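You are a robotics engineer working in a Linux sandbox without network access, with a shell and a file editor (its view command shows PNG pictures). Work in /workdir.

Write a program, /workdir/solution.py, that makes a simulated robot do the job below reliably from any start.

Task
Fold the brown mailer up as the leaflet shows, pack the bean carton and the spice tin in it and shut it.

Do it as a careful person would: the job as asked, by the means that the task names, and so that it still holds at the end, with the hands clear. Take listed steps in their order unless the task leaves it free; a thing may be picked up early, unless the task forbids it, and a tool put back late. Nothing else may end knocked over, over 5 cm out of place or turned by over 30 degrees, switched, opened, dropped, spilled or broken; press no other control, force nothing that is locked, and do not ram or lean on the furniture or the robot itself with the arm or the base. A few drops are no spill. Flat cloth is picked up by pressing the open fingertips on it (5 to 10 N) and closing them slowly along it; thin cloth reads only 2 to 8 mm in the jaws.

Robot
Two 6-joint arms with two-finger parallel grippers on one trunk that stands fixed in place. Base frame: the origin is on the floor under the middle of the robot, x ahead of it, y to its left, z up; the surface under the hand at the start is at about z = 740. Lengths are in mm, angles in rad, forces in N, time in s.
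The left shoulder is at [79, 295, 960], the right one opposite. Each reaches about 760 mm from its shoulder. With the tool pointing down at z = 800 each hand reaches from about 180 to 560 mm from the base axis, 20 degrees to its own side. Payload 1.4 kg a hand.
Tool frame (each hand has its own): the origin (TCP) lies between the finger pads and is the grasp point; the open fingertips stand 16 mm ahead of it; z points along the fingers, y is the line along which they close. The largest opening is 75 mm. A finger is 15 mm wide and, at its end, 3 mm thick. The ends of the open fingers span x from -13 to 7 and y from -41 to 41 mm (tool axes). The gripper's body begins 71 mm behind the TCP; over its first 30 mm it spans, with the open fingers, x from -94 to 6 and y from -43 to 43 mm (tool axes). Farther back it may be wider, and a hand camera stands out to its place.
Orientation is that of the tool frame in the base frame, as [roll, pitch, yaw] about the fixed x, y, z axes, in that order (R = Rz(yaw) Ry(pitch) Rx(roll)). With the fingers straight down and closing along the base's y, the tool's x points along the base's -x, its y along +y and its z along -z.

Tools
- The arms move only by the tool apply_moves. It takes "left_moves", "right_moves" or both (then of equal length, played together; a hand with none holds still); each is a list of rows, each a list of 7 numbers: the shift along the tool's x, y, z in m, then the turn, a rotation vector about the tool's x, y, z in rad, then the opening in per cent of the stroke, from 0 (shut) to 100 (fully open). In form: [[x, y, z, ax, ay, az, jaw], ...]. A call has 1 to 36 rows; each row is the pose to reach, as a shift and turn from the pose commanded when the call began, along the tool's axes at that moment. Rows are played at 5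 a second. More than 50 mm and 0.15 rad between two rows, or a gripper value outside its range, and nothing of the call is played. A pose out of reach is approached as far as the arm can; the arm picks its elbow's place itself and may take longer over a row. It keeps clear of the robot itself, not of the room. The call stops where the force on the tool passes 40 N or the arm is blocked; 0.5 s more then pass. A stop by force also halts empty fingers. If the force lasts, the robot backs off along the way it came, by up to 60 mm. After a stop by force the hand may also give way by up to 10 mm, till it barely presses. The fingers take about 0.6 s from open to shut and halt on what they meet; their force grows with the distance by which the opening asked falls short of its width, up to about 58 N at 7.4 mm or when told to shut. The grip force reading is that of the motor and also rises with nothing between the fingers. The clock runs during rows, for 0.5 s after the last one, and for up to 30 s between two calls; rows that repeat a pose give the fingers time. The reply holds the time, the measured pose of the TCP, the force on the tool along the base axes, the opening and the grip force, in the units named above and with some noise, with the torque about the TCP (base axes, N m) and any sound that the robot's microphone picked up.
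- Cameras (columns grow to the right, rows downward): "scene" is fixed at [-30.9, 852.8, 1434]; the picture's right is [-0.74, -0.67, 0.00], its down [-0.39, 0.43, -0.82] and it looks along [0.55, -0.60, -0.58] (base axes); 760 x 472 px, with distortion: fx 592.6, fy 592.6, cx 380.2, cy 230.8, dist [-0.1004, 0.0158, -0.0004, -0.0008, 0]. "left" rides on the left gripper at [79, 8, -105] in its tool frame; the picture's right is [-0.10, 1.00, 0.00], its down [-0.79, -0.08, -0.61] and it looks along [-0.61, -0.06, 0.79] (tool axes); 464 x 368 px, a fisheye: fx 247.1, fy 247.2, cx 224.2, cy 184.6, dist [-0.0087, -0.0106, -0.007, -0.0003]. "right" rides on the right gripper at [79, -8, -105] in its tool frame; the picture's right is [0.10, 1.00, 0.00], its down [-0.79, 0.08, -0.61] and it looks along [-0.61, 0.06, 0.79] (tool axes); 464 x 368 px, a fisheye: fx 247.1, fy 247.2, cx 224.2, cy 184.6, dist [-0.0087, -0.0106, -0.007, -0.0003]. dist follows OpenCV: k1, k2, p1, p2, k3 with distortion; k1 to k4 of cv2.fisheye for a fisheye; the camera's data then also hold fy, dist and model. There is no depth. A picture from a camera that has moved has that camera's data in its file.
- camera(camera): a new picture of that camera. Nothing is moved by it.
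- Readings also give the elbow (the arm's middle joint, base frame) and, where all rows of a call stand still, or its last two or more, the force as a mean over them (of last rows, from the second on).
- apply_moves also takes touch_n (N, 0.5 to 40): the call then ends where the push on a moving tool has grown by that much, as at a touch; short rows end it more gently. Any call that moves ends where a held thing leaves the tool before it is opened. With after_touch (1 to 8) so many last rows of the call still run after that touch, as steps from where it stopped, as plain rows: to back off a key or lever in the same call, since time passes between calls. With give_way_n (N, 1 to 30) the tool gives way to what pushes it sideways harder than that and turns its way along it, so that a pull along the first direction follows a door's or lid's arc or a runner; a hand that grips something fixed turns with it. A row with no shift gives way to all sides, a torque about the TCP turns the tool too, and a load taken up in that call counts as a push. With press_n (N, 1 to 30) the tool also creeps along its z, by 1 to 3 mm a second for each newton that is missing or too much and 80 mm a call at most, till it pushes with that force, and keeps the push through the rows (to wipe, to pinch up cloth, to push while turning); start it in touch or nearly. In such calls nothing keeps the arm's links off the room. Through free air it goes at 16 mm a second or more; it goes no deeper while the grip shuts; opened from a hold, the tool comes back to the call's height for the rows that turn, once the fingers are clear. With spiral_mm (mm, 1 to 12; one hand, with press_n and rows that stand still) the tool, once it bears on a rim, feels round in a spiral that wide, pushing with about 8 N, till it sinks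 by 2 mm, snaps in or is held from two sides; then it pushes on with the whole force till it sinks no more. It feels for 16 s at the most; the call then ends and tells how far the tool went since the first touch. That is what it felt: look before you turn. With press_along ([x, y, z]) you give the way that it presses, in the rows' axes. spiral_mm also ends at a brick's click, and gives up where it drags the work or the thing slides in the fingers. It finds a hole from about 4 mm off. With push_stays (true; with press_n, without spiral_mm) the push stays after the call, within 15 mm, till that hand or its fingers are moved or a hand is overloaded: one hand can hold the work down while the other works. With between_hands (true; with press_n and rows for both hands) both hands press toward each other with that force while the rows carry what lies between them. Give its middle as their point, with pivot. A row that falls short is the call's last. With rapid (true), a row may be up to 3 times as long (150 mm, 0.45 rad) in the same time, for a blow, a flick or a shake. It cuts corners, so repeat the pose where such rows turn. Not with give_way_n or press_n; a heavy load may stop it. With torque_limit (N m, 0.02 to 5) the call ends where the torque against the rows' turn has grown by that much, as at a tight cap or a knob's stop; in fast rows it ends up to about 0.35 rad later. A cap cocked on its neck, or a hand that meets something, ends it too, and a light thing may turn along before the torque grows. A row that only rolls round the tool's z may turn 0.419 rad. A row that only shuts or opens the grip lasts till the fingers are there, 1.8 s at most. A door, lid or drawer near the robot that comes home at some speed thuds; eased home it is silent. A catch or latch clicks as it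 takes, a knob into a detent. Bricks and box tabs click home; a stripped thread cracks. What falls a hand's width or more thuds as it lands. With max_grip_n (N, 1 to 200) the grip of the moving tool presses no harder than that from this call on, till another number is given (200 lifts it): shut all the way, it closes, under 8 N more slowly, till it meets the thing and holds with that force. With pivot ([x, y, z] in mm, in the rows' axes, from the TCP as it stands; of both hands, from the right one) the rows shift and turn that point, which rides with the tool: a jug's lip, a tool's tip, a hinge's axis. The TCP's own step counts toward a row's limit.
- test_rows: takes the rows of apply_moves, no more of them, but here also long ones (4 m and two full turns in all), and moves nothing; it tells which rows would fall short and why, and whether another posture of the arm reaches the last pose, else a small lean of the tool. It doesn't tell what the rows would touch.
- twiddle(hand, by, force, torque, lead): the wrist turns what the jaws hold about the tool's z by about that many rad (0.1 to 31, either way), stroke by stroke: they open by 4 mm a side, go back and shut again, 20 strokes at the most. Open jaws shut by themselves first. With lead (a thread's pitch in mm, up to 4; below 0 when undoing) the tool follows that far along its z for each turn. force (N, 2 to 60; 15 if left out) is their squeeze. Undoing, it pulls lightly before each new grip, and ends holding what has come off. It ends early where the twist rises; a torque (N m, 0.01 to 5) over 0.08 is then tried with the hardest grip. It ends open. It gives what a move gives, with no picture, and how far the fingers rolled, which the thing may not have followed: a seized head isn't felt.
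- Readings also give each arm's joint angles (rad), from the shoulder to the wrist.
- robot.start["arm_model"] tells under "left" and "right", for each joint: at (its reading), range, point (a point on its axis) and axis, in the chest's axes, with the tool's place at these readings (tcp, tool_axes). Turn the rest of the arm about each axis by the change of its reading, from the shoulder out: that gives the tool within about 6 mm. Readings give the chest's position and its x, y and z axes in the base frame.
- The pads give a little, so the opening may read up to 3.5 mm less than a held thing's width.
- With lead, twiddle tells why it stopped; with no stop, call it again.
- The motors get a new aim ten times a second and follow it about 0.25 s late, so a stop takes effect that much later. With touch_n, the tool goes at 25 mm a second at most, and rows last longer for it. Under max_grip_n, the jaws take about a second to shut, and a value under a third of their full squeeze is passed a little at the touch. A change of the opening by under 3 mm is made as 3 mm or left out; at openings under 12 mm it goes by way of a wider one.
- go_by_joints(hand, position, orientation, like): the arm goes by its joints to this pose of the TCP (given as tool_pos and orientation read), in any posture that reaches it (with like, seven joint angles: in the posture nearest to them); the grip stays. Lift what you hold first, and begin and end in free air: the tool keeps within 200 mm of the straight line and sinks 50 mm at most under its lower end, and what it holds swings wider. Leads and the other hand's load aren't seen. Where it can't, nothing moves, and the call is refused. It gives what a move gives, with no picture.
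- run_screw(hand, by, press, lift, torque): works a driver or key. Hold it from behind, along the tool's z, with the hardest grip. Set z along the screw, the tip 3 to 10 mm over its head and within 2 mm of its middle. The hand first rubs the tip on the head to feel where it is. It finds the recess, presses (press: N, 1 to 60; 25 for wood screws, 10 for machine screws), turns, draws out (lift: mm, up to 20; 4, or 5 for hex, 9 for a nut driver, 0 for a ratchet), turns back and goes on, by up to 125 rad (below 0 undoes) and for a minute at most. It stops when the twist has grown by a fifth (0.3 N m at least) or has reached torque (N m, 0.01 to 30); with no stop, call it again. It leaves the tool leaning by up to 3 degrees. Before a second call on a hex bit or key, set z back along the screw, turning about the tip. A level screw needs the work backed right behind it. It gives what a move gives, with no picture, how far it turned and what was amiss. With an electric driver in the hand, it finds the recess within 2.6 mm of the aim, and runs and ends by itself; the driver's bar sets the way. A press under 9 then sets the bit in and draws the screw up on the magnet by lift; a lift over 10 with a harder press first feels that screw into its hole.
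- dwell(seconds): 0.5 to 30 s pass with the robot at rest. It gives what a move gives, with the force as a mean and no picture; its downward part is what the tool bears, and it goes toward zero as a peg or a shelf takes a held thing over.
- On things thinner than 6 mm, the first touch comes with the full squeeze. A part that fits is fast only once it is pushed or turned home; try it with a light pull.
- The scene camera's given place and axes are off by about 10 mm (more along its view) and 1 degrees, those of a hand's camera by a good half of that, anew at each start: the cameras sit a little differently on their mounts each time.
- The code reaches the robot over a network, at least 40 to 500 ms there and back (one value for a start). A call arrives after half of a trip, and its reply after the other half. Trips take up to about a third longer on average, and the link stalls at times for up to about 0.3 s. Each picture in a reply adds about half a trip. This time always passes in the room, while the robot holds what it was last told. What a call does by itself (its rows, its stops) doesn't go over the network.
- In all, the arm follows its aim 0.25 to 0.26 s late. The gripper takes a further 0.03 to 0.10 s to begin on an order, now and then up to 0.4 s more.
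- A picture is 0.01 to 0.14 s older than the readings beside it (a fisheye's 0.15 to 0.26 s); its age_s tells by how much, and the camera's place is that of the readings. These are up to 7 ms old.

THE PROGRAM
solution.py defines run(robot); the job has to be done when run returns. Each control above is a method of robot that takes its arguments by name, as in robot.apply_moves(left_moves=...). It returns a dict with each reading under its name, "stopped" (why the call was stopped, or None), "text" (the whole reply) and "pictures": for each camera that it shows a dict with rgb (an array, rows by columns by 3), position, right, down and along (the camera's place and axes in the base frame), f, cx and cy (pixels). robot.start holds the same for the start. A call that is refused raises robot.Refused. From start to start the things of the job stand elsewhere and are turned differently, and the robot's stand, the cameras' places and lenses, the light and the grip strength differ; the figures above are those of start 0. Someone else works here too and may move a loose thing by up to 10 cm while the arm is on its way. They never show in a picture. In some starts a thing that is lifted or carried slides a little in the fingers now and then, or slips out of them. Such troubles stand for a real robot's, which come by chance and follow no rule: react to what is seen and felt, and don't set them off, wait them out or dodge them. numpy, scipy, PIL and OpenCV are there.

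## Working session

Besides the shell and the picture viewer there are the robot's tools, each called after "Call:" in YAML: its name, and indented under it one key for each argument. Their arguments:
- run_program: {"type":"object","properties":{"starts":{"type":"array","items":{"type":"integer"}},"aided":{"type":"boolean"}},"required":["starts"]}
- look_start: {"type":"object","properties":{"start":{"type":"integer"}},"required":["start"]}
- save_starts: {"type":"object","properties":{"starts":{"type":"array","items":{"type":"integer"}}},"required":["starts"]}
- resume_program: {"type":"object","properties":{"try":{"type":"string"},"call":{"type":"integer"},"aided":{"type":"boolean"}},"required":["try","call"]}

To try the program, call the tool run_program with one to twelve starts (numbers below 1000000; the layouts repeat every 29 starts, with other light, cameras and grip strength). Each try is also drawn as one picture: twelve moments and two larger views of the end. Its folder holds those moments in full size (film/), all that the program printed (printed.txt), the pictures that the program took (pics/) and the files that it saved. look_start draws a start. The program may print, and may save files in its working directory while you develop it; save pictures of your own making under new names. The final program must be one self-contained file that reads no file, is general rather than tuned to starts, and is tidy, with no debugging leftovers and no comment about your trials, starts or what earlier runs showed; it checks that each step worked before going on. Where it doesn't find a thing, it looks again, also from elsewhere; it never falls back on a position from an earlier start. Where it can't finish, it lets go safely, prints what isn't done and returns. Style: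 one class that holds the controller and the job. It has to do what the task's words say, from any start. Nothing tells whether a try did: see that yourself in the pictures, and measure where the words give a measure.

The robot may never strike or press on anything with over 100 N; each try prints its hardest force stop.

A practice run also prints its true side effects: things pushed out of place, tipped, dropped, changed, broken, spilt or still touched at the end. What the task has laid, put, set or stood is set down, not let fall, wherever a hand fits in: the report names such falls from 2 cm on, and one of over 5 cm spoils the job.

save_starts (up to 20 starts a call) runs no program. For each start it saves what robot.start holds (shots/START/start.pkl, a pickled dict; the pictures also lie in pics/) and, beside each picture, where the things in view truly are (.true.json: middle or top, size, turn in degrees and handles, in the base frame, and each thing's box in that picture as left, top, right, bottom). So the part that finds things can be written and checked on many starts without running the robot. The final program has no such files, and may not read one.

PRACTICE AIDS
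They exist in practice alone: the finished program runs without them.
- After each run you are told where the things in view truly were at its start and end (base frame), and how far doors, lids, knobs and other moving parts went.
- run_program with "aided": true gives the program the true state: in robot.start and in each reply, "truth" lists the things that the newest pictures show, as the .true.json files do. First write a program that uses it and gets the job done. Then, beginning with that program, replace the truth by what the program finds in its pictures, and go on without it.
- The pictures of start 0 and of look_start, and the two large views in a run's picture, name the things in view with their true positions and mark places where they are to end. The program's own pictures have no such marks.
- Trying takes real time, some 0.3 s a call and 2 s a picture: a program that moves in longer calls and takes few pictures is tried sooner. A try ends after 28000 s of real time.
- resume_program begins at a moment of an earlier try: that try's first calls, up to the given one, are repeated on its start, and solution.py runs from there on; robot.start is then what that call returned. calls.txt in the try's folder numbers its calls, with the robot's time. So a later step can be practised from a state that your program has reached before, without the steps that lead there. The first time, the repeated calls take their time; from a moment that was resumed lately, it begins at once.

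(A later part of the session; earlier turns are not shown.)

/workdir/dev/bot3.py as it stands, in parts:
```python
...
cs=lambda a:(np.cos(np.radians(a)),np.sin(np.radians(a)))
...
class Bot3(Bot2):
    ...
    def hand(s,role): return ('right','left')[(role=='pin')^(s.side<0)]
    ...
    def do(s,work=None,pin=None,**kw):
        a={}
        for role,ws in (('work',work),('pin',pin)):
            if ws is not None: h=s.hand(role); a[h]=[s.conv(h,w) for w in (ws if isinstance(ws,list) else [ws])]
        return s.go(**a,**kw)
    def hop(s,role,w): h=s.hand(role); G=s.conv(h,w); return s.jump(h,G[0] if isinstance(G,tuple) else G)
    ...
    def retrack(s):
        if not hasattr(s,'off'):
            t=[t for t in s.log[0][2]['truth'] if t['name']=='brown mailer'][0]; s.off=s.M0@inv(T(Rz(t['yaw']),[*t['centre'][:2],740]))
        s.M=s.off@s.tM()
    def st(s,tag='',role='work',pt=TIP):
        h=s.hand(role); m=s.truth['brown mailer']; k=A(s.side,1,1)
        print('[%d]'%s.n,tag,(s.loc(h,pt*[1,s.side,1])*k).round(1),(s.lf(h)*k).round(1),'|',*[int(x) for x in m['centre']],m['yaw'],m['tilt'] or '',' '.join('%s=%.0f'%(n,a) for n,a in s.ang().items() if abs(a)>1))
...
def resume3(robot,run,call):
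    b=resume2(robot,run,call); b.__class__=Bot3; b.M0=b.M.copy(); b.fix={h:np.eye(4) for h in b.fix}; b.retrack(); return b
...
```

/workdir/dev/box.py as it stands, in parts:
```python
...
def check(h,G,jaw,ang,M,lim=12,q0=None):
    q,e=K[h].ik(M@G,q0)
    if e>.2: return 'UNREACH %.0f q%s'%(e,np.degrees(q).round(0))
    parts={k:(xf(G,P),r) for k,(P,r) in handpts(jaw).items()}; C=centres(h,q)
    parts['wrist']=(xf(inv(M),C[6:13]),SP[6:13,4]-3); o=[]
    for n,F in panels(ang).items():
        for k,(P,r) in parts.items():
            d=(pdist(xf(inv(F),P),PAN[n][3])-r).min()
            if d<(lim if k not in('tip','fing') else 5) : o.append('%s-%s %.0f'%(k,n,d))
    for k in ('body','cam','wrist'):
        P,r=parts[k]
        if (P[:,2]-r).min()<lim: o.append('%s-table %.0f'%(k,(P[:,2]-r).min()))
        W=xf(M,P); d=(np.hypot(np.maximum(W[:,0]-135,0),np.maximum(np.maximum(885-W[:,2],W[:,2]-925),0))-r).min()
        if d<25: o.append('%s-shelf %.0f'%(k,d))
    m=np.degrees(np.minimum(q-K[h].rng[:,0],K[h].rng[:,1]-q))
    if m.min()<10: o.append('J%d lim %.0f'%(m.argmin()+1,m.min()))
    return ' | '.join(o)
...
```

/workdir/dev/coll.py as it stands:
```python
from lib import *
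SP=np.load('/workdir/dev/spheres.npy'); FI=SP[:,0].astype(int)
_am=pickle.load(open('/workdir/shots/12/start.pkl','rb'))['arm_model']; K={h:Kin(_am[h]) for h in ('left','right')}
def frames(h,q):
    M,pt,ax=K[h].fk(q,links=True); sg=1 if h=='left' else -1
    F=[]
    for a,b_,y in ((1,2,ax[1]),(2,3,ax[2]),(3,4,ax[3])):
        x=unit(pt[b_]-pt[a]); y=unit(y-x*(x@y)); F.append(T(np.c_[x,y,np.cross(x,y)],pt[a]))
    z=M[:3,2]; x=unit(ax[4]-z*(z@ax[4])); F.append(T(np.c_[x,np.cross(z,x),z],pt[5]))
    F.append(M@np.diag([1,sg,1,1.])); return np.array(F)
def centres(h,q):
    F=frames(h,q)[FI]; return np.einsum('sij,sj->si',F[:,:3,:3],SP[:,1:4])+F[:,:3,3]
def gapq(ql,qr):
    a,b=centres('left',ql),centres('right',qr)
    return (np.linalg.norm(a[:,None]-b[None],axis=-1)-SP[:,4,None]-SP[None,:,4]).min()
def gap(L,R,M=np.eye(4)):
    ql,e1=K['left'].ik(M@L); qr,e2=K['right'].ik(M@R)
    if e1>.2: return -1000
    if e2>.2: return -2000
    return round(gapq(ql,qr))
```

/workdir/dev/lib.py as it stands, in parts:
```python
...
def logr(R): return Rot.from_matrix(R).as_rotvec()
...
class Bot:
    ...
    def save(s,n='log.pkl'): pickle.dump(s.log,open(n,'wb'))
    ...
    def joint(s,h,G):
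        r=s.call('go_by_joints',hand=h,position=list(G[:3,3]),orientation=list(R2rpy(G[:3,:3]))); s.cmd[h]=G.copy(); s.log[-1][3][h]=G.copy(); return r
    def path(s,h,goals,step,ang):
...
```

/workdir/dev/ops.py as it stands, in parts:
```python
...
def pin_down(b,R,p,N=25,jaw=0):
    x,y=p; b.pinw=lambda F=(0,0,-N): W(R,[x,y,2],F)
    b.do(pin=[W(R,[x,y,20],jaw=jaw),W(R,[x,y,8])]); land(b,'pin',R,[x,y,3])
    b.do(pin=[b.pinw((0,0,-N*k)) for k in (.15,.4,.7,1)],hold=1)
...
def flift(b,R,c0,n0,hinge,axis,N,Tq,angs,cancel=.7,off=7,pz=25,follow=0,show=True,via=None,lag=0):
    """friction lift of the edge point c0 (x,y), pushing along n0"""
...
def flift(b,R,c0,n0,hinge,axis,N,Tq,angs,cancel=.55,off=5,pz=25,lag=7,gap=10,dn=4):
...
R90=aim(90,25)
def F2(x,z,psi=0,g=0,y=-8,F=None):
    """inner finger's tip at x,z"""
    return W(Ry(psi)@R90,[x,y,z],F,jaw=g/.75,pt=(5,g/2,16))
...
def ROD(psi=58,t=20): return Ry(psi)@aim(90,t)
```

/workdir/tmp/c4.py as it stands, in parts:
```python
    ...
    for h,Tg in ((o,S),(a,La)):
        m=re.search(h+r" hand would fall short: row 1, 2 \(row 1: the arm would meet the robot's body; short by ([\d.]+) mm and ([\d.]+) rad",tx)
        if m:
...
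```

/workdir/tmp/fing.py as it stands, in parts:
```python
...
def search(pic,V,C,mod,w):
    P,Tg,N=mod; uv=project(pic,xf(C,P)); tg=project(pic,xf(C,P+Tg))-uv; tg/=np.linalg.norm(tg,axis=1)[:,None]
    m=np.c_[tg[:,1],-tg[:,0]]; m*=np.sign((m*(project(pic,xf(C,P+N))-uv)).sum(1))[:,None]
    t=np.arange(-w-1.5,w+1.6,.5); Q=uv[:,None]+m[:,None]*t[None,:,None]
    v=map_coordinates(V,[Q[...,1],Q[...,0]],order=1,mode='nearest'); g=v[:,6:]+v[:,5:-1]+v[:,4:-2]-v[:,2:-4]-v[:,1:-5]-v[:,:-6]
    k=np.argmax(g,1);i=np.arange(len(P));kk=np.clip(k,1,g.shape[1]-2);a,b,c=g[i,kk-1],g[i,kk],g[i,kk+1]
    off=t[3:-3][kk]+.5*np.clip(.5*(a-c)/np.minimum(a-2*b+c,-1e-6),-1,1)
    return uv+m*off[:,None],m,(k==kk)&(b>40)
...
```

Call:
resume_program:
  try: "065_start12"
  call: 73
  aided: true

```text
start 12: the program crashed; ended at 133 s after 9 calls; force stops 0; side effects: sampler is still touched; picture: runs/066_start12/film.png
truly, at the start (base frame, mm): brown mailer middle [376.0, -12.0, 741.0], turned -94.0 degrees; bean carton middle [499.0, 350.0, 751.0], turned -21.0 degrees; brown mailer inside top [380.0, -13.0, 743.0], turned -94.0 degrees; spice tin middle [559.0, -252.0, 749.0], turned -167.0 degrees; brown mailer right inner wall middle [361.0, -223.0, 741.0], turned to 0.0 degrees (shut 90.0, open 0.0); brown mailer right wall top middle [364.0, -187.0, 741.0], turned to 0.0 degrees (shut 90.0, open 0.0); brown mailer right outer wall middle [367.0, -149.0, 741.0], turned to 0.0 degrees (shut 90.0, open 0.0); brown mailer right front ear middle [273.0, -133.0, 741.0], turned to -0.0 degrees (shut 90.0, open 0.0); brown mailer left inner wall middle [391.0, 199.0, 741.0], turned to 0.0 degrees (shut 90.0, open 0.0); brown mailer right back ear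 middle [461.0, -146.0, 741.0], turned to 0.0 degrees (shut 90.0, open 0.0); brown mailer left wall top middle [388.0, 162.0, 741.0], turned to 0.0 degrees (shut 90.0, open 0.0); brown mailer left front ear middle [291.0, 122.0, 741.0], turned to -0.0 degrees (shut 90.0, open 0.0)
truly, at the end (base frame, mm): brown mailer middle [382.0, -19.0, 741.0], turned -93.0 degrees; bean carton middle [499.0, 350.0, 751.0], turned -21.0 degrees; brown mailer inside top [386.0, -19.0, 743.0], turned -93.0 degrees; spice tin middle [559.0, -252.0, 749.0], turned -167.0 degrees; brown mailer right front ear middle [301.0, -142.0, 773.0], turned to -18.6 degrees (shut 90.0, open 0.0); brown mailer front wall middle [316.0, -16.0, 775.0], turned to 83.6 degrees (shut 90.0, open 0.0); brown mailer left outer wall middle [388.0, 118.0, 742.0], turned to 0.0 degrees (shut 90.0, open 0.0); brown mailer left front ear middle [314.0, 110.0, 773.0], turned to -18.6 degrees (shut 90.0, open 0.0); brown mailer left wall top middle [390.0, 155.0, 742.0], turned to 0.0 degrees (shut 90.0, open 0.0); brown mailer back wall middle [477.0, -24.0, 742.0], turned to 0.0 degrees (shut 90.0, open 0.0); brown mailer right wall top middle [373.0, -194.0, 742.0], turned to 0.0 degrees (shut 90.0, open 0.0); brown mailer right inner wall middle [371.0, -231.0, 742.0], turned to 0.0 degrees (shut 90.0, open 0.0); brown mailer left back ear middle [482.0, 103.0, 742.0], turned to 0.1 degrees (shut 90.0, open 0.0); brown mailer right outer wall middle [375.0, -157.0, 741.0], turned to -0.0 degrees (shut 90.0, open 0.0); brown mailer left inner wall middle [392.0, 192.0, 742.0], turned to -0.0 degrees (shut 90.0, open 0.0); brown mailer lid middle [571.0, -29.0, 742.0], turned to -0.0 degrees (shut 90.0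, open 0.0)
truly, parts that move: brown mailer right inner wall turns from 90 (shut) to 0 (open) degrees: 0 at the start, 0 to 0 on the way, 0 at the end; brown mailer right wall top turns from 90 (shut) to 0 (open) degrees: 0 at the start, 0 to 0 on the way, 0 at the end; brown mailer right outer wall turns from 90 (shut) to 0 (open) degrees: 0 at the start, 0 to 0 on the way, -0 at the end; brown mailer right front ear turns from 90 (shut) to 0 (open) degrees: -0 at the start, -18.6 to -0 on the way, -18.6 at the end; brown mailer left inner wall turns from 90 (shut) to 0 (open) degrees: 0 at the start, 0 to 0 on the way, -0 at the end; brown mailer right back ear turns from 90 (shut) to 0 (open) degrees: 0 at the start, 0 to 0.1 on the way, 0.1 at the end; brown mailer left wall top turns from 90 (shut) to 0 (open) degrees: 0 at the start, 0 to 0 on the way, 0 at the end; brown mailer left front ear turns from 90 (shut) to 0 (open) degrees: -0 at the start, -18.6 to -0 on the way, -18.6 at the end
   touch left 5.0 gap 0.9/3.1 f 1.5/5.5 fix 1.6
  [82] ["right hand out of reach, approached as far as the arm can: row 17 (row 17: the arm would meet the robot's body"]
Traceback (most recent call last):
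  File "solution.py", line 7, in run
    b.do(work=[W(R,[175,-104,110]),W(R,[175,-104,20])],step=15); land(b,'work',R,A(175,-104,-1)); b.do(work=[W(R,[175,-104,13]),W(R,[142,-104,13])],hold=1); b.st('at')
    ~~~~^^^^^^^^^^^^^^^^^^^^^^^^^^^^^^^^^^^^^^^^^^^^^^^^^^^^^^^
  File "/workdir/dev/ops.py", line 193, in _cdo
    r=_do(s,work,pin,**kw)
  File "/workdir/dev/bot3.py", line 22, in do
    return s.go(**a,**kw)
           ~~~~^^^^^^^^^^
  File "/workdir/dev/bot2.py", line 22, in go
    return s.move(**a,**kw)
           ~~~~~~^^^^^^^^^^
  File "/workdir/dev/lib.py", line 129, in move
    if 'out of reach' in r['text']: s.save(); raise RuntimeError(r['text'][r['text'].find('out of reach')-12:][:400])
                                              ^^^^^^^^^^^^^^^^^^^^^^^^^^^^^^^^^^^^^^^^^^^^^^^^^^^^^^^^^^^^^^^^^^^^^^^
RuntimeError: 
right hand out of reach, approached as far as the arm can: row 17 (row 17: the arm would meet the robot's body; short by 15.0 mm and 0.0 rad)
right joints allow a turn about the tool's z of: [2.443, 0.0]
chest position: [-0.2, 0.0, 959.8]
chest axes: [[1.0, 0.0, 0.0002], [0.0, 1.0, 0.0], [-0.0002, 0.0, 1.0]]
```

```bash
cd /workdir; python - <<'E'
import numpy as np
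np.set_printoptions(precision=1,suppress=True)
print(np.load('dev/spheres.npy'))
E
cp solution.py tmp/roll1.py
cat > solution.py <<'E'
import sys; sys.path.insert(0,'/workdir/dev')
from ops import *
def run(robot):
    b=Bot(robot); rng=np.random.default_rng(1); out=[]
    b.joint('left',T(aim(60,10),[300,480,950]))
    b.joint('right',T(aim(0,10),[400,-250,850]))
    C=inv(b.cmd['right']); k=b.kin['right']
    while len(out)<700:
        R=Rz(rng.uniform(-30,30))@Rx(rng.uniform(-20,65))@aim(rng.uniform(-20,100),rng.uniform(-5,50))
        G=at(R,[rng.uniform(190,330),rng.uniform(-330,30),rng.uniform(742,860)])
        q,e=k.ik(G,b.q('right'))
        if e>.2: continue
        if centres('right',q)[5:,0].min()>235: continue
        D=C@G; r=robot.test_rows(right_moves=[[*map(float,D[:3,3]/1000),*map(float,logr(D[:3,:3])),100.]])
        out.append((G,q,r['text']))
    pickle.dump((b.cmd['right'],out),open('body.pkl','wb'))
E
```

```text
[[   0.   130.     0.     0.    50. ]
 [   0.   197.8   -3.    -0.2   53.1]
 [   0.   263.6   11.8    9.7   67. ]
 [   1.    30.     0.    50.    42. ]
 [   1.    70.7   -2.3   38.9   37.9]
 [   1.    88.3   -7.6   19.4   48.3]
 [   1.   159.5    2.    16.4   32.8]
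 [   1.   214.1    1.9   10.8   43.8]
 [   1.   239.6   -9.3   14.1   35.9]
 [   2.    11.3   -8.    -0.    43.2]
 [   2.    12.3    4.3   -4.8   45.2]
 [   2.    78.4   -0.5   33.7   32.2]
 [   2.   102.7    0.6   23.5   32. ]
 [   3.    95.7   37.4  -29.9   -5.2]
 [   3.    10.7    9.9  -22.9   20.8]
 [   3.    -0.7    7.3  -49.3   25. ]
 [   3.    -5.1    2.1  -20.8   28.7]
 [   3.    -4.2    1.1    0.    10. ]
 [   4.   -90.3  -35.   -78.2    9.8]
 [   4.   -46.9  -48.9  -83.7    1.6]
 [   4.     3.   -43.6  -77.9    2. ]
 [   4.   -95.    30.3  -68.5    7.4]
 [   4.   -44.2   27.4  -75.8    3.8]
 [   4.     3.3   36.1  -78.4    5.2]
 [   4.    27.7  -12.1 -124.3   -4.3]
 [   4.    65.3   -4.3 -117.5    2.7]
 [   4.    89.9    8.2 -121.7   14.3]
 [   4.   -50.2   -7.   -27.     2.7]
 [   4.     3.8    0.1  -43.5    5. ]
 [   4.   -15.7    9.9  -18.7    4.7]
 [   4.   -20.7  -12.6    5.1    4.3]
 [   4.    14.7   -7.3    4.     4.8]]
```

Call:
run_program:
  starts: [12]
  aided: true

```text
start 12: the program crashed; ended at 3 s after 2 calls; force stops 0; side effects: none; picture: runs/067_start12/film.png
truly, at the start (base frame, mm): brown mailer middle [376.0, -12.0, 741.0], turned -94.0 degrees; bean carton middle [499.0, 350.0, 751.0], turned -21.0 degrees; brown mailer inside top [380.0, -13.0, 743.0], turned -94.0 degrees; spice tin middle [559.0, -252.0, 749.0], turned -167.0 degrees; brown mailer right inner wall middle [361.0, -223.0, 741.0], turned to 0.0 degrees (shut 90.0, open 0.0); brown mailer right wall top middle [364.0, -187.0, 741.0], turned to 0.0 degrees (shut 90.0, open 0.0); brown mailer right outer wall middle [367.0, -149.0, 741.0], turned to 0.0 degrees (shut 90.0, open 0.0); brown mailer right front ear middle [273.0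, -133.0, 741.0], turned to -0.0 degrees (shut 90.0, open 0.0); brown mailer left inner wall middle [391.0, 199.0, 741.0], turned to 0.0 degrees (shut 90.0, open 0.0); brown mailer right back ear middle [461.0, -146.0, 741.0], turned to 0.0 degrees (shut 90.0, open 0.0); brown mailer left wall top middle [388.0, 162.0, 741.0], turned to 0.0 degrees (shut 90.0, open 0.0); brown mailer left front ear middle [291.0, 122.0, 741.0], turned to -0.0 degrees (shut 90.0, open 0.0)
truly, at the end (base frame, mm): brown mailer middle [376.0, -12.0, 741.0], turned -94.0 degrees; bean carton middle [499.0, 350.0, 751.0], turned -21.0 degrees; brown mailer inside top [380.0, -13.0, 743.0], turned -94.0 degrees; spice tin middle [559.0, -252.0, 749.0], turned -167.0 degrees; brown mailer right inner wall middle [361.0, -223.0, 741.0], turned to 0.0 degrees (shut 90.0, open 0.0); brown mailer right wall top middle [364.0, -187.0, 741.0], turned to 0.0 degrees (shut 90.0, open 0.0); brown mailer right outer wall middle [367.0, -149.0, 741.0], turned to 0.0 degrees (shut 90.0, open 0.0); brown mailer right back ear middle [461.0, -146.0, 741.0], turned to 0.0 degrees (shut 90.0, open 0.0); brown mailer right front ear middle [273.0, -133.0, 741.0], turned to -0.0 degrees (shut 90.0, open 0.0); brown mailer right lid wing middle [557.0, -143.0, 741.0], turned to 0.0 degrees (shut 90.0, open 0.0); brown mailer back wall middle [472.0, -19.0, 741.0], turned to -0.0 degrees (shut 90.0, open 0.0); brown mailer front wall middle [281.0, -6.0, 741.0], turned to 0.0 degrees (shut 90.0, open 0.0); brown mailer lid middle [565.0, -25.0, 741.0], turned to -0.0 degrees (shut 90.0, open 0.0); brown mailer tuck flap middle [655.0, -32.0, 741.0], turned to -0.0 degrees (shut 90.0, open 0.0); brown mailer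 left inner wall middle [391.0, 199.0, 741.0], turned to 0.0 degrees (shut 90.0, open 0.0); brown mailer left back ear middle [479.0, 108.0, 741.0], turned to 0.0 degrees (shut 90.0, open 0.0)
truly, parts that move: brown mailer right inner wall turns from 90 (shut) to 0 (open) degrees: 0 at the start, 0 to 0 on the way, 0 at the end; brown mailer right wall top turns from 90 (shut) to 0 (open) degrees: 0 at the start, 0 to 0 on the way, 0 at the end; brown mailer right outer wall turns from 90 (shut) to 0 (open) degrees: 0 at the start, 0 to 0 on the way, 0 at the end; brown mailer right front ear turns from 90 (shut) to 0 (open) degrees: -0 at the start, -0 to -0 on the way, -0 at the end; brown mailer left inner wall turns from 90 (shut) to 0 (open) degrees: 0 at the start, 0 to 0 on the way, 0 at the end; brown mailer right back ear turns from 90 (shut) to 0 (open) degrees: 0 at the start, 0 to 0 on the way, 0 at the end; brown mailer left wall top turns from 90 (shut) to 0 (open) degrees: 0 at the start, 0 to 0 on the way, 0 at the end; brown mailer left front ear turns from 90 (shut) to 0 (open) degrees: -0 at the start, -0 to -0 on the way, -0 at the end
Traceback (most recent call last):
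  File "solution.py", line 13, in run
    if centres('right',q)[5:,0].min()>235: continue
       ^^^^^^^
NameError: name 'centres' is not defined
```

```bash
cd /workdir; sed -i 's/if centres(/if BX.centres(/' solution.py
```

```text
(no output)
```

Call:
run_program:
  starts: [12]
  aided: true

```text
start 12: the program ran to its end; ended at 268 s after 702 calls; force stops 0; side effects: none; picture: runs/068_start12/film.png
truly, at the start (base frame, mm): brown mailer middle [376.0, -12.0, 741.0], turned -94.0 degrees; bean carton middle [499.0, 350.0, 751.0], turned -21.0 degrees; brown mailer inside top [380.0, -13.0, 743.0], turned -94.0 degrees; spice tin middle [559.0, -252.0, 749.0], turned -167.0 degrees; brown mailer right inner wall middle [361.0, -223.0, 741.0], turned to 0.0 degrees (shut 90.0, open 0.0); brown mailer right wall top middle [364.0, -187.0, 741.0], turned to 0.0 degrees (shut 90.0, open 0.0); brown mailer right outer wall middle [367.0, -149.0, 741.0], turned to 0.0 degrees (shut 90.0, open 0.0); brown mailer right front ear middle [273.0, -133.0, 741.0], turned to -0.0 degrees (shut 90.0, open 0.0); brown mailer left inner wall middle [391.0, 199.0, 741.0], turned to 0.0 degrees (shut 90.0, open 0.0); brown mailer right back ear middle [461.0, -146.0, 741.0], turned to 0.0 degrees (shut 90.0, open 0.0); brown mailer left wall top middle [388.0, 162.0, 741.0], turned to 0.0 degrees (shut 90.0, open 0.0); brown mailer left front ear middle [291.0, 122.0, 741.0], turned to -0.0 degrees (shut 90.0, open 0.0)
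truly, at the end (base frame, mm): brown mailer middle [376.0, -12.0, 741.0], turned -94.0 degrees; bean carton middle [499.0, 350.0, 751.0], turned -21.0 degrees; brown mailer inside top [380.0, -13.0, 743.0], turned -94.0 degrees; spice tin middle [559.0, -252.0, 749.0], turned -167.0 degrees; brown mailer right inner wall middle [361.0, -223.0, 741.0], turned to 0.0 degrees (shut 90.0, open 0.0); brown mailer right wall top middle [364.0, -187.0, 741.0], turned to 0.0 degrees (shut 90.0, open 0.0); brown mailer right outer wall middle [367.0, -149.0, 741.0], turned to 0.0 degrees (shut 90.0, open 0.0); brown mailer right back ear middle [461.0, -146.0, 741.0], turned to 0.0 degrees (shut 90.0, open 0.0); brown mailer right front ear middle [273.0, -133.0, 741.0], turned to -0.0 degrees (shut 90.0, open 0.0); brown mailer right lid wing middle [557.0, -143.0, 741.0], turned to 0.0 degrees (shut 90.0, open 0.0); brown mailer back wall middle [472.0, -19.0, 741.0], turned to -0.0 degrees (shut 90.0, open 0.0); brown mailer front wall middle [281.0, -6.0, 741.0], turned to 0.0 degrees (shut 90.0, open 0.0); brown mailer lid middle [565.0, -25.0, 741.0], turned to -0.0 degrees (shut 90.0, open 0.0); brown mailer tuck flap middle [655.0, -32.0, 741.0], turned to -0.0 degrees (shut 90.0, open 0.0); brown mailer left inner wall middle [391.0, 199.0, 741.0], turned to 0.0 degrees (shut 90.0, open 0.0); brown mailer left back ear middle [479.0, 108.0, 741.0], turned to 0.0 degrees (shut 90.0, open 0.0)
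truly, parts that move: brown mailer right inner wall turns from 90 (shut) to 0 (open) degrees: 0 at the start, 0 to 0 on the way, 0 at the end; brown mailer right wall top turns from 90 (shut) to 0 (open) degrees: 0 at the start, 0 to 0 on the way, 0 at the end; brown mailer right outer wall turns from 90 (shut) to 0 (open) degrees: 0 at the start, 0 to 0 on the way, 0 at the end; brown mailer right front ear turns from 90 (shut) to 0 (open) degrees: -0 at the start, -0 to -0 on the way, -0 at the end; brown mailer left inner wall turns from 90 (shut) to 0 (open) degrees: 0 at the start, 0 to 0 on the way, 0 at the end; brown mailer right back ear turns from 90 (shut) to 0 (open) degrees: 0 at the start, 0 to 0 on the way, 0 at the end; brown mailer left wall top turns from 90 (shut) to 0 (open) degrees: 0 at the start, 0 to 0 on the way, 0 at the end; brown mailer left front ear turns from 90 (shut) to 0 (open) degrees: -0 at the start, -0 to -0 on the way, -0 at the end
```

```bash
cd /workdir; cat > tmp/t.py <<'E'
import sys,re,collections; sys.path.insert(0,'/workdir/dev')
from ops import *
import matplotlib; matplotlib.use('Agg'); import matplotlib.pyplot as plt
E
python tmp/t.py 2>&1 | tail -1; cat > tmp/t.py <<'E'
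import sys,re,collections; sys.path.insert(0,'/workdir/dev')
from ops import *
C,out=pickle.load(open('/workdir/runs/068_start12/body.pkl','rb'))
cnt=collections.Counter(re.sub(r'-?[\d.]+','#',t)[:260] for G,q,t in out)
for k,v in cnt.most_common(8): print(v,repr(k))
pos=[];neg=[]
for G,q,t in out:
    m=re.search(r"robot's body; short by ([\d.]+) mm and ([\d.]+)",t)
    if m:
        d=np.linalg.norm(G[:3,3]-C[:3,3]); k=1-float(m[1])/d
        Gb=T(C[:3,:3]@rv(k*logr(C[:3,:3].T@G[:3,:3])),C[:3,3]+k*(G[:3,3]-C[:3,3])); qb,e=BX.K['right'].ik(Gb,q)
        pos.append((qb,q,float(m[1])))
    elif 'short' not in t: neg.append(q)
print(len(pos),len(neg)); pickle.dump((pos,neg),open('/workdir/tmp/body.pkl','wb'))
def sd(q,X=141,z0=888,z1=930):
    W=BX.centres('right',q); d=np.hypot(np.maximum(W[:,0]-X,0),np.maximum(np.maximum(z0-W[:,2],W[:,2]-z1),0))-BX.SP[:,4]; d[:3]=999; return d.min().round(0),d.argmin(),W[d.argmin()].round(0)
for p in pos[:30]: print(sd(p[0]),p[2],np.degrees(p[0]).round(0))
print(np.percentile([sd(p[0])[0] for p in pos],[0,5,25,50,75,95,100]))
print(np.percentile([sd(q)[0] for q in neg],[0,1,5,25,50]))
E
python tmp/t.py
```

```text
ModuleNotFoundError: No module named 'matplotlib'
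461 'every row is in reach'
189 "right hand would fall short: row # (row #: the arm would meet the robot's body; short by # mm and # rad; no clear posture reaches the last pose from here; it does with the tool turned by [#, #, #] rad about the base axes)"
46 "right hand would fall short: row # (row #: the arm would meet the robot's body; short by # mm and # rad; no clear posture reaches the last pose from here)"
4 "right hand would fall short: row # (row #: the arm would meet the robot's body; short by # mm and # rad; another posture of the arm reaches the last pose)"
239 461
(np.float64(-11.0), np.int64(26), array([ 109., -245.,  934.])) 16.0 [  4. -24. 156.  27.  80.  23.]
(np.float64(47.0), np.int64(26), array([ 179., -187.,  839.])) 27.0 [ 23.   9. 158. -36.  55.  21.]
(np.float64(6.0), np.int64(20), array([149., -95., 925.])) 15.0 [ 61.   1. 132.  36. 101.  -6.]
(np.float64(28.0), np.int64(26), array([ 176., -319.,  864.])) 11.0 [  6. -11. 157.  13.  50. -32.]
(np.float64(-5.0), np.int64(26), array([ 117., -281.,  879.])) 19.0 [ -3. -37. 169.   8.  64.   4.]
(np.float64(-4.0), np.int64(26), array([ 120., -100.,  878.])) 55.0 [ 40.   1. 160. -19.  87.  62.]
(np.float64(-2.0), np.int64(26), array([ 143., -177.,  876.])) 57.0 [ 53.   2. 147.   4. 109.  13.]
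(np.float64(-4.0), np.int64(26), array([ 131., -320.,  878.])) 56.0 [-16.   4. 153.  15.  59.  -8.]
(np.float64(-9.0), np.int64(26), array([  94., -140.,  882.])) 16.0 [ 60.  15. 136.  27. 113.  38.]
(np.float64(37.0), np.int64(26), array([ 176., -121.,  850.])) 57.0 [ 37.  12. 142.   6. 111.  50.]
(np.float64(-4.0), np.int64(26), array([ 123., -340.,  878.])) 56.0 [-24.   4. 153.  18.  59. -14.]
(np.float64(5.0), np.int64(13), array([ 139., -156.,  909.])) 59.0 [ 48.  10. 148.  -4.  79. -15.]
(np.float64(38.0), np.int64(26), array([ 176., -315.,  850.])) 52.0 [ -5.   0. 157.  -7.  75.  -4.]
(np.float64(-5.0), np.int64(26), array([ 129., -150.,  939.])) 24.0 [ 63.   5. 130.  28.  99.  10.]
(np.float64(25.0), np.int64(26), array([ 174., -335.,  866.])) 111.0 [-16.   5. 149.  10.  51. -14.]
(np.float64(55.0), np.int64(20), array([ 188., -290.,  857.])) 8.0 [ -0.  15. 146.  36.  61. -79.]
(np.float64(-14.0), np.int64(26), array([ 117., -294.,  897.])) 28.0 [ 16. -37. 164.  17.  85.  -2.]
(np.float64(5.0), np.int64(13), array([ 131., -195.,  924.])) 23.0 [ 39.   3. 154.   0.  70. -40.]
(np.float64(-14.0), np.int64(26), array([ 58., -51., 899.])) 15.0 [ 69.  -8. 148.  13. 118.  77.]
(np.float64(20.0), np.int64(26), array([ 169., -217.,  868.])) 5.0 [ 21.  12. 147.   0.  55.  10.]
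(np.float64(-8.0), np.int64(26), array([ 148., -272.,  919.])) 4.0 [ 36. -11. 150.  25.  78. -13.]
(np.float64(50.0), np.int64(13), array([185., -91., 905.])) 78.0 [ 53.  28. 120.  25. 128.  62.]
(np.float64(25.0), np.int64(26), array([ 174., -267.,  866.])) 71.0 [ 17.  -2. 154.  -1.  74.  -2.]
(np.float64(21.0), np.int64(13), array([ 132., -242.,  945.])) 25.0 [ 16.   0. 157.  13.  60. -63.]
(np.float64(2.0), np.int64(26), array([ 149., -176.,  874.])) 112.0 [ 40.  -1. 149.   3. 103.  24.]
(np.float64(25.0), np.int64(13), array([ 138., -152.,  950.])) 25.0 [ 49.   6. 141.  14.  81. -24.]
(np.float64(1.0), np.int64(26), array([ 141., -356.,  873.])) 75.0 [-17. -18. 159.  17.  50. -31.]
(np.float64(3.0), np.int64(26), array([ 151., -121.,  874.])) 63.0 [ 38.  -3. 156. -21.  88.  42.]
(np.float64(16.0), np.int64(13), array([ 134., -254.,  940.])) 8.0 [  6.   1. 158.  16.  72. -65.]
(np.float64(11.0), np.int64(26), array([ 161., -204.,  873.])) 31.0 [ 25.  -4. 150.  19. 125.  43.]
[-14. -14.   0.  11.  28.  42.  62.]
[-14. -14. -14.  16.  42.]
```

```bash
cd /workdir; cat > tmp/t.py <<'E'
import sys,re,collections; sys.path.insert(0,'/workdir/dev')
from ops import *
pos,neg=pickle.load(open('/workdir/tmp/body.pkl','rb'))
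def sd(q,X=141,z0=888,z1=930):
    W=BX.centres('right',q); d=np.hypot(np.maximum(W[:,0]-X,0),np.maximum(np.maximum(z0-W[:,2],W[:,2]-z1),0))-BX.SP[:,4]; d[:3]=999; return d.min().round(0),int(d.argmin()),W[d.argmin()].round(0)
print('blocked but far')
for p in sorted(pos,key=lambda p:-sd(p[1])[0])[:22]: print(*sd(p[1]),p[2],np.degrees(p[1]).round(0),BX.centres('right',p[1])[[9,26]].round(0).tolist())
print('free but near')
for q in sorted(neg,key=lambda q:sd(q)[0])[:22]: print(*sd(q),np.degrees(q).round(0))
E
python tmp/t.py
```

```text
blocked but far
64.0 10 [ 250. -210.  910.] 12.0 [ 24.  38. 152. -59.  46.  45.] [[255.0, -221.0, 915.0], [174.0, -145.0, 813.0]]
61.0 26 [ 164. -115.  816.] 39.0 [ 40.  28. 143. -26.  70.  32.] [[258.0, -145.0, 956.0], [164.0, -115.0, 816.0]]
58.0 20 [ 194. -398.  859.] 65.0 [ -47.   47.  119.   74.   41. -100.] [[274.0, -543.0, 906.0], [138.0, -459.0, 787.0]]
51.0 19 [ 193. -252.  881.] 8.0 [ -0.  15. 147.  36.  61. -83.] [[285.0, -310.0, 989.0], [218.0, -396.0, 833.0]]
47.0 26 [ 126. -424.  827.] 58.0 [-36.  29. 139.  33.  54. -52.] [[267.0, -457.0, 954.0], [126.0, -424.0, 827.0]]
43.0 10 [ 218. -211.  972.] 25.0 [ 28.  14. 160. -39.  61.  17.] [[224.0, -221.0, 977.0], [170.0, -186.0, 818.0]]
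40.0 26 [ 151. -310.  834.] 33.0 [ -8.  41. 136.  32.  31. -28.] [[324.0, -344.0, 905.0], [151.0, -310.0, 834.0]]
39.0 26 [ 110. -285.  984.] 26.0 [ -8. -18. 145.  47.  74.   8.] [[234.0, -333.0, 1100.0], [110.0, -285.0, 984.0]]
38.0 26 [ 117. -447.  836.] 58.0 [-42.  40. 127.  57.  52. -65.] [[278.0, -508.0, 928.0], [117.0, -447.0, 836.0]]
37.0 13 [ 173. -385.  901.] 29.0 [-45.  32. 144.   4.  24. -28.] [[224.0, -477.0, 933.0], [154.0, -377.0, 787.0]]
37.0 15 [ 203. -480.  918.] 60.0 [-50.  25. 141.  34.  33. -54.] [[218.0, -497.0, 964.0], [117.0, -403.0, 818.0]]
36.0 26 [ 158. -266.  841.] 25.0 [ -0.  27. 148.   1.  30.  -1.] [[289.0, -308.0, 947.0], [158.0, -266.0, 841.0]]
36.0 13 [ 170. -144.  877.] 30.0 [ 44.  15. 147. -15. 101.  30.] [[231.0, -146.0, 996.0], [162.0, -131.0, 828.0]]
36.0 13 [ 171. -285.  913.] 16.0 [-10.   3. 159.  -9.  59.  -8.] [[232.0, -339.0, 1002.0], [163.0, -318.0, 837.0]]
36.0 26 [ 178. -164.  854.] 6.0 [ 38.  11. 145. -10.  74.  13.] [[249.0, -162.0, 1015.0], [178.0, -164.0, 854.0]]
35.0 26 [ 165. -214.  845.] 26.0 [ 25.  14. 151. -11.  48.   6.] [[259.0, -218.0, 990.0], [165.0, -214.0, 845.0]]
35.0 13 [166. -86. 871.] 16.0 [ 58.  24. 131.   1. 133.  60.] [[222.0, -56.0, 997.0], [170.0, -27.0, 806.0]]
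33.0 20 [ 176. -275.  893.] 4.0 [ 13. -10. 153.  35.  77. -64.] [[234.0, -267.0, 1051.0], [208.0, -379.0, 914.0]]
33.0 26 [ 169. -113.  850.] 18.0 [ 40.  34. 129.  -0.  58.  30.] [[299.0, -113.0, 953.0], [169.0, -113.0, 850.0]]
32.0 13 [ 167. -292.  881.] 15.0 [-12.  15. 163. -29.  42.   1.] [[223.0, -341.0, 968.0], [165.0, -291.0, 811.0]]
32.0 13 [ 167. -292.  897.] 32.0 [-11.  20. 157. -12.  38. -12.] [[247.0, -343.0, 960.0], [154.0, -304.0, 809.0]]
31.0 10 [ 210. -220.  961.] 27.0 [ 27.  17. 163. -56.  53.  26.] [[215.0, -231.0, 966.0], [169.0, -170.0, 819.0]]
free but near
-14.0 26 [ 120. -193.  905.] [ 14. -35. 166.  11.  90.  45.]
-14.0 26 [ 122. -215.  909.] [ 14. -30. 163.   7.  75.  29.]
-14.0 26 [ 107. -172.  927.] [ 19. -15. 165.  -5.  60.  49.]
-14.0 26 [ 135. -197.  899.] [ 52. -19. 154.   5. 112.  13.]
-14.0 26 [ 131. -226.  890.] [ 32.  -1. 151.  13.  86.  13.]
-14.0 26 [ 136. -305.  890.] [ -8.  24. 144.  30.  47. -11.]
-14.0 26 [ 140. -263.  921.] [-28. -18. 163.  10.  55.  28.]
-14.0 26 [ 108. -178.  891.] [ 44.  10. 145.  15.  84.  25.]
-14.0 26 [103. -40. 913.] [ 58.  10. 132.  11.  94.  53.]
-14.0 26 [ 134. -292.  920.] [ -1.   3. 147.  29.  60.  -3.]
-14.0 26 [ 112. -189.  916.] [ 11. -58. 168.  30.  99.  57.]
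-14.0 26 [139. -93. 908.] [ 53.  22. 123.  21.  74.  25.]
-14.0 26 [ 136. -210.  896.] [ 13.   9. 152.  12.  73.  30.]
-14.0 26 [127.   3. 909.] [ 63.  27. 105.  37. 111.  51.]
-14.0 26 [  88. -103.  890.] [ 51.  -2. 158. -24.  75.  49.]
-14.0 26 [ 132. -339.  889.] [  3. -29. 162.  20.  67. -26.]
-14.0 26 [ 102. -132.  929.] [ 48.  -2. 145.   9.  72.  35.]
-14.0 26 [131. -30. 893.] [ 63.  21. 115.  28. 119.  46.]
-14.0 26 [112.   5. 930.] [ 60.   0. 137.  17. 111.  88.]
-14.0 26 [ 131. -398.  893.] [-28.  -0. 145.  38.  54. -45.]
-14.0 26 [ 55. -63. 915.] [ 71.   4. 132.  30. 116.  61.]
-14.0 26 [ 119. -122.  905.] [ 35.   4. 161. -37.  56.  55.]
```

```bash
cd /workdir; cat > tmp/t.py <<'E'
import sys,re,collections; sys.path.insert(0,'/workdir/dev')
from ops import *
from scipy.optimize import differential_evolution
pos,neg=pickle.load(open('/workdir/tmp/body.pkl','rb'))
Q=[p[1] for p in pos]+neg; y=np.r_[np.ones(len(pos)),-np.ones(len(neg))]
Wc=np.array([BX.centres('right',q)[5:] for q in Q]); r=BX.SP[5:,4]
def sd(p):
    X,z0,z1,Y=p[:4]
    d=np.stack([Wc[...,0]-X,np.maximum(z0-Wc[...,2],Wc[...,2]-z1),-Y-Wc[...,1]],-1)
    return (np.linalg.norm(np.maximum(d,0),axis=-1)+np.minimum(d.max(-1),0)-r-p[4])
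loss=lambda p: np.minimum(np.logaddexp(0,y*sd(p).min(1)/3),4).mean()
res=differential_evolution(loss,[(80,200),(700,930),(800,990),(350,700),(0,30)],seed=0,maxiter=60,tol=1e-3); p=res.x; print(p,res.fun)
d=sd(p).min(1); bad=np.where(y*d>0)[0]; print(len(bad))
for i in sorted(bad,key=lambda i:-abs(d[i]))[:25]: k=sd(p)[i].argmin(); print(y[i],d[i].round(0),k+5,Wc[i,k].round(0),np.degrees(Q[i]).round(0))
E
python tmp/t.py
```

```text
[145.92 821.6  835.38 427.63  30.  ] 0.29160115629279304
69
1.0 43.0 26 [  92. -296.  922.] [-21. -43. 161.  31.  79.   6.]
1.0 32.0 31 [ 202. -259.  871.] [ -8. -18. 145.  47.  74.   8.]
1.0 28.0 31 [ 208. -276.  809.] [ 13. -10. 153.  35.  77. -64.]
1.0 27.0 31 [ 207. -228.  841.] [  3. -31. 160.  29.  78.  24.]
1.0 27.0 20 [ 200. -262.  857.] [ 16.   2. 152.  29.  61. -96.]
1.0 26.0 31 [ 207. -304.  820.] [ 16. -15. 155.  36.  90. -59.]
1.0 26.0 31 [ 204. -230.  854.] [ 22. -33. 155.  35.  93.  13.]
1.0 24.0 20 [174. -63. 884.] [ 58.  24. 118.  42.  95.  -7.]
1.0 24.0 30 [ 204. -178.  823.] [ 36.  -8. 149.  33.  82. -52.]
1.0 21.0 31 [ 193. -286.  866.] [-22. -57. 162.  46.  79.  25.]
1.0 21.0 31 [200.   1. 850.] [ 70.   1. 137.  26. 116. 108.]
1.0 19.0 31 [ 200. -315.  830.] [ -8. -16. 151.  37.  98.  21.]
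1.0 19.0 31 [ 192. -254.  862.] [ 34. -39. 156.  41. 107.   8.]
-1.0 -17.0 13 [ 142. -208.  843.] [ 34.  24. 166. -57.  49. -35.]
1.0 17.0 20 [ 169. -235.  879.] [ 25.  -1. 151.  29.  76. -49.]
1.0 17.0 31 [ 196. -321.  846.] [-33. -25. 155.  38.  69. -12.]
1.0 17.0 18 [184. 127. 877.] [ 69.  46.  80.  66.  95. -16.]
1.0 16.0 30 [ 192. -135.  854.] [ 55.  19. 117.  64.  95. -20.]
1.0 15.0 31 [ 196. -128.  825.] [ 55.  -6. 146.  22.  98.   4.]
1.0 15.0 31 [ 192. -107.  803.] [ 54.   8. 138.  24.  93.   7.]
1.0 15.0 20 [ 179. -175.  869.] [ 23.  -3. 164. -13.  35. -47.]
1.0 15.0 26 [ 117. -224.  895.] [ 57. -10. 154.  12. 107.   6.]
1.0 14.0 31 [ 195. -309.  839.] [ 11. -18. 151.  42. 113.  28.]
-1.0 -14.0 26 [ 177. -139.  827.] [ 40.  25. 133.  15. 120.  42.]
-1.0 -13.0 26 [ 177. -247.  824.] [ -8.  22. 163. -46.  43.  27.]
```

```bash
cd /workdir; cat > tmp/t.py <<'E'
import sys,re,collections; sys.path.insert(0,'/workdir/dev')
from ops import *
pos,neg=pickle.load(open('/workdir/tmp/body.pkl','rb'))
def f(q):
    W=BX.centres('right',q); d=W[:,0]-BX.SP[:,4]; d[:7]=999; return d.min()
P=np.array([f(p[1]) for p in pos]);N=np.array([f(q) for q in neg])
for x in range(100,230,10): print(x,((P>=x)&(P<x+10)).sum(),((N>=x)&(N<x+10)).sum())
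M=T(Rz(-93),[382,-19,740])
for w in (W(ROD(),[142,-100,20]),W(ROD(58,0),[175,-104,20]),W(ROD(58,0),[142,-94,60]),W(aim(150,44),[142,-100,6])):
    q,e=BX.K['right'].ik(M@w.G); print(f(q),np.degrees(q).round(0),BX.centres('right',q)[26])
E
python tmp/t.py
```

```text
100 29 8
110 34 18
120 33 26
130 27 24
140 15 31
150 15 50
160 1 47
170 1 47
180 0 53
190 0 36
200 0 35
210 0 31
220 0 15
129.00662200181546 [ -4.  36. 163. -53.  36.  27.] [ 143.29 -238.21  806.24]
163.51928291633627 [-10.  38. 136.  17.  33. -14.] [ 177.8  -304.77  826.07]
175.24548910108325 [ -3.  28. 138.  14.  32.   0.] [ 189.53 -272.35  866.04]
140.7919825556825 [ 22.  14. 169. -41.  67. -26.] [ 196.18 -291.47  786.03]
```

```bash
cd /workdir; python - <<'E'
s=open('dev/box.py').read()
s=s.replace("    m=np.degrees(np.minimum(q-K","    xm=(C[7:,0]-SP[7:,4]).min()\n    if xm<172: o.append('near-robot %.0f'%xm)\n    m=np.degrees(np.minimum(q-K")
open('dev/box.py','w').write(s)
s=open('tmp/roll1.py').read()
s=s.replace("pin_down(b,Rp,(-45,-8),N=20)","""pin_down(b,Rp,(-10,-8),N=12)
    b.do(pin=[W(Rp,[-10,y,2],(0,5,-12)) for y in (0,12,24,36,40,40)]); b.do(pin=[W(Rp,[-10,40,2],(0,0,-6)),W(Rp,[-10,40,20])]); b.retrack(); b.st('dragged')
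    pin_down(b,Rp,(-45,-8),N=20); b.retrack(); b.save()""")
open('solution.py','w').write(s)
E
```

```text
(no output)
```

Call:
resume_program:
  try: "065_start12"
  call: 73
  aided: true

```text
start 12: the program ran to its end; ended at 215 s after 60 calls; force stops 0; side effects: sampler is still touched; picture: runs/069_start12/film.png
truly, at the start (base frame, mm): brown mailer middle [376.0, -12.0, 741.0], turned -94.0 degrees; bean carton middle [499.0, 350.0, 751.0], turned -21.0 degrees; brown mailer inside top [380.0, -13.0, 743.0], turned -94.0 degrees; spice tin middle [559.0, -252.0, 749.0], turned -167.0 degrees; brown mailer right inner wall middle [361.0, -223.0, 741.0], turned to 0.0 degrees (shut 90.0, open 0.0); brown mailer right wall top middle [364.0, -187.0, 741.0], turned to 0.0 degrees (shut 90.0, open 0.0); brown mailer right outer wall middle [367.0, -149.0, 741.0], turned to 0.0 degrees (shut 90.0, open 0.0); brown mailer right front ear middle [273.0, -133.0, 741.0], turned to -0.0 degrees (shut 90.0, open 0.0); brown mailer left inner wall middle [391.0, 199.0, 741.0], turned to 0.0 degrees (shut 90.0, open 0.0); brown mailer right back ear middle [461.0, -146.0, 741.0], turned to 0.0 degrees (shut 90.0, open 0.0); brown mailer left wall top middle [388.0, 162.0, 741.0], turned to 0.0 degrees (shut 90.0, open 0.0); brown mailer left front ear middle [291.0, 122.0, 741.0], turned to -0.0 degrees (shut 90.0, open 0.0)
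truly, at the end (base frame, mm): brown mailer middle [426.0, -24.0, 741.0], turned -95.0 degrees; bean carton middle [499.0, 350.0, 751.0], turned -21.0 degrees; brown mailer inside top [430.0, -24.0, 743.0], turned -95.0 degrees; spice tin middle [559.0, -252.0, 749.0], turned -167.0 degrees; brown mailer left outer wall middle [437.0, 113.0, 742.0], turned to 0.0 degrees (shut 90.0, open 0.0); brown mailer front wall middle [358.0, -18.0, 774.0], turned to 77.8 degrees (shut 90.0, open 0.0); brown mailer right front ear middle [376.0, -126.0, 779.0], turned to 77.1 degrees (shut 90.0, open 0.0); brown mailer left front ear middle [359.0, 108.0, 772.0], turned to -18.6 degrees (shut 90.0, open 0.0); brown mailer left wall top middle [440.0, 150.0, 742.0], turned to -0.0 degrees (shut 90.0, open 0.0); brown mailer back wall middle [522.0, -32.0, 741.0], turned to -0.0 degrees (shut 90.0, open 0.0); brown mailer left back ear middle [530.0, 96.0, 742.0], turned to 0.1 degrees (shut 90.0, open 0.0); brown mailer right outer wall middle [415.0, -161.0, 741.0], turned to -0.0 degrees (shut 90.0, open 0.0); brown mailer right wall top middle [412.0, -198.0, 742.0], turned to 0.8 degrees (shut 90.0, open 0.0); brown mailer left inner wall middle [443.0, 187.0, 742.0], turned to -0.0 degrees (shut 90.0, open 0.0); brown mailer right inner wall middle [409.0, -235.0, 743.0], turned to 0.9 degrees (shut 90.0, open 0.0); brown mailer right back ear middle [510.0, -159.0, 742.0], turned to 0.1 degrees (shut 90.0, open 0.0)
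truly, parts that move: brown mailer right inner wall turns from 90 (shut) to 0 (open) degrees: 0 at the start, 0 to 0.9 on the way, 0.9 at the end; brown mailer right wall top turns from 90 (shut) to 0 (open) degrees: 0 at the start, 0 to 0.8 on the way, 0.8 at the end; brown mailer right outer wall turns from 90 (shut) to 0 (open) degrees: 0 at the start, 0 to 0 on the way, -0 at the end; brown mailer right front ear turns from 90 (shut) to 0 (open) degrees: -0 at the start, -18.6 to 147.2 on the way, 77.1 at the end; brown mailer left inner wall turns from 90 (shut) to 0 (open) degrees: 0 at the start, 0 to 0 on the way, -0 at the end; brown mailer right back ear turns from 90 (shut) to 0 (open) degrees: 0 at the start, 0 to 0.1 on the way, 0.1 at the end; brown mailer left wall top turns from 90 (shut) to 0 (open) degrees: 0 at the start, 0 to 0 on the way, -0 at the end; brown mailer left front ear turns from 90 (shut) to 0 (open) degrees: -0 at the start, -18.6 to -0 on the way, -18.6 at the end
 fix 2.2
   touch right 5.0 gap -1.2/4.2 f 1.7/5.4 fix 0.4
[97] at [ 142.4 -107.9   13. ] [ 1.5 -0.6  0.6] | 426 -25 741 -94.0  fearR=-18 fearL=-19 front=83
[98] ear 40 [138.9 -41.1  14.1] [ 0.9 -3.2  1.5] | 426 -24 741 -95.0  fearR=42 fearL=-19 front=83
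[99] ear 100 [ 98.4 -21.5  16.3] [ 1.8 -0.5  1. ] | 426 -24 741 -95.0  fearR=89 fearL=-19 front=83
[100] ear 130 [ 77.7 -28.2  13.2] [ 1.   3.7 -1.6] | 426 -24 741 -95.0  fearR=119 fearL=-19 front=81
[101] ear 145 [ 67.7 -36.   13. ] [ 1.   2.1 -1.7] | 426 -24 741 -95.0  fearR=137 fearL=-19 front=79
[102] ear 155 [ 63.  -41.6  13.4] [ 0.4  2.2 -2.2] | 426 -24 741 -95.0  fearR=147 fearL=-19 front=78
[103] free [161.   -6.   54.7] [-0.   0.4 -2. ] | 426 -24 741 -95.0  fearR=77 fearL=-19 front=78
   touch right 5.0 gap 0.7/1.9 f 2.7/9.7 fix 2.8
[110] landed [255.2  -9.8  -0.7] [-0.5 -2.7  9.7] | 426 -24 741 -95.0  fearR=77 fearL=-19 front=78
[112] load [243.4  -8.7   0.5] [ 2.8 -3.6  1. ] | 426 -24 741 -95.0  fearR=77 fearL=-19 front=78
[113] arc 14 [233.5  -4.   37.1] [-0.3  1.  -1.8] | 426 -24 741 -95.0  fearR=77 fearL=-19 front=78
[114] arc 33 [214.   -4.3  76.9] [ 0.4 -0.6 -1.9] | 426 -24 741 -95.0  fearR=77 fearL=-19 front=78
[115] arc 55 [173.4  -5.9 113.9] [ 0.   0.  -1.7] | 426 -24 741 -95.0  fearR=77 fearL=-19 front=78
[116] push [143.3  -7.4 116.4] [ 1.2 -2.3  0.1] | 426 -24 741 -95.0  fearR=77 fearL=-19 front=78
[117] push [101.6  -7.1 116.5] [ 1.8 -2.8 -0.2] | 426 -24 741 -95.0  fearR=77 fearL=-19 front=78
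[119] ridge 40 [ 61.   -6.7 109.4] [ 1.4 -2.2  0.3] | 426 -24 741 -95.0  fearR=77 fearL=-19 front=78
[120] ridge 85 [ 58.9 -13.5  74.4] [ 2.8 -1.7  0.4] | 426 -24 741 -95.0  fearR=77 fearL=-19 front=78
[121] open [ 95.  -16.4  69.7] [-2.2  2.2 -0.5] | 426 -24 741 -95.0  fearR=77 fearL=-19 front=78
[124] down 55 [ 90.9 -13.8  52.2] [-0.7  0.6  0.7] | 426 -24 741 -95.0  fearR=77 fearL=-19 front=78
[125] down 35 [ 90.6 -13.6  33.8] [ 0.  -0.2  1.4] | 426 -24 741 -95.0  fearR=77 fearL=-19 front=78
[126] down 20 [ 92.1 -14.3  19.1] [0.3 0.2 1.6] | 426 -24 741 -95.0  fearR=78 fearL=-19 front=78
[127] shut 24 [95.5 -9.6 18.5] [-1.5  2.1 -1.3] | 426 -24 741 -95.0  fearR=82 fearL=-19 front=78
23.6 0.6
[128] shut 14 [99.5 -9.9 17.8] [-1.6  2.  -1.4] | 426 -24 741 -95.0  fearR=82 fearL=-19 front=78
13.7 0.1
[129] shut 0 [99.  -9.4 18.1] [-1.8  0.7 -0.2] | 426 -24 741 -95.0  fearR=89 fearL=-19 front=78
2.3 22.8
[131] free [ 96.2  -3.4 109.1] [-1.   0.1 -1.7] | 426 -24 741 -95.0  fearR=77 fearL=-19 front=78
```

```bash
cd /workdir; cat >> dev/ops.py <<'E'
def rootp(a,r,d=3): c,s=cs(a); return 103.3+r*c+d*s,max(3,1.5+r*s-d*c)
def ridgep(a,r,d=3): c,s=cs(a); return 103.3-r*s+d*c,69.5+r*c+d*s
def roll(b,pics=True):
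    b.do(work=[F2(262,30,30),F2(262,6,58),F2(222,4,58)]); b.st('under')
    for grp in ((10,20,30,40),(50,60,70,80),(88,92)):
        b.do(work=[F2(*rootp(a,np.interp(a,[30,70],[118,110]),np.interp(a,[20,45],[12,3])),58,F=2.2*A(-cs(a)[1],0,cs(a)[0])) for a in grp],step=15); b.st('root %d'%grp[-1])
    for grp in ((10,25,40),(55,70,85)):
        b.do(work=[F2(*ridgep(a,42),np.interp(a,[0,85],[58,0]),F=5*A(-cs(a)[0],0,-cs(a)[1])) for a in grp],step=15); b.st('ridge %d'%grp[-1])
    b.do(work=[F2(61,76,0,60,F=(0,0,-5))],hold=2,step=8); b.st('open')
    if pics: b.pic('scene'); b.pic(b.hand('work'))
    for x,z,g in ((61,55,48),(65,35,41),(70,20,36)):
        b.do(work=[F2(x,z,0,g,F=(0,0,-4))],step=8,hold=1); b.st('down %d'%z)
    for g in (24,14,0):
        b.do(work=[W(R90,[105-max(g,10)/2,-8,20],jaw=g/.75)],hold=3); b.st('shut %d'%g); print(b.last[b.hand('work')+'_finger_gap'],b.last[b.hand('work')+'_grip_force'])
    if pics: b.pic(b.hand('work'))
    b.do(work=[W(R90,[100,-8,20],jaw=50)],hold=2); b.do(work=[W(R90,[100,-8,110])]); b.st('free')
    if pics: b.pic('scene'); b.pic(b.hand('work'))
E
cat > solution.py <<'E'
import sys; sys.path.insert(0,'/workdir/dev')
from ops import *
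def run(robot):
    b=resume3(robot,'069',103); b.fix['left'][2,3]=2.2; b.fix['right'][2,3]=2
    Rp=ROD(-30,25); b.pinw=lambda F=(0,0,-20): W(Rp,[-45,-8,2],F)
    b.hop('work',F2(256,50))
    flift(b,R90,(242,-8),(-1,0),(103.3,0,0),(0,-1,0),7,1.8,40,pz=20,tries=1); b.save()
    roll(b)
    b.save()
E
```

```text
(no output)
```

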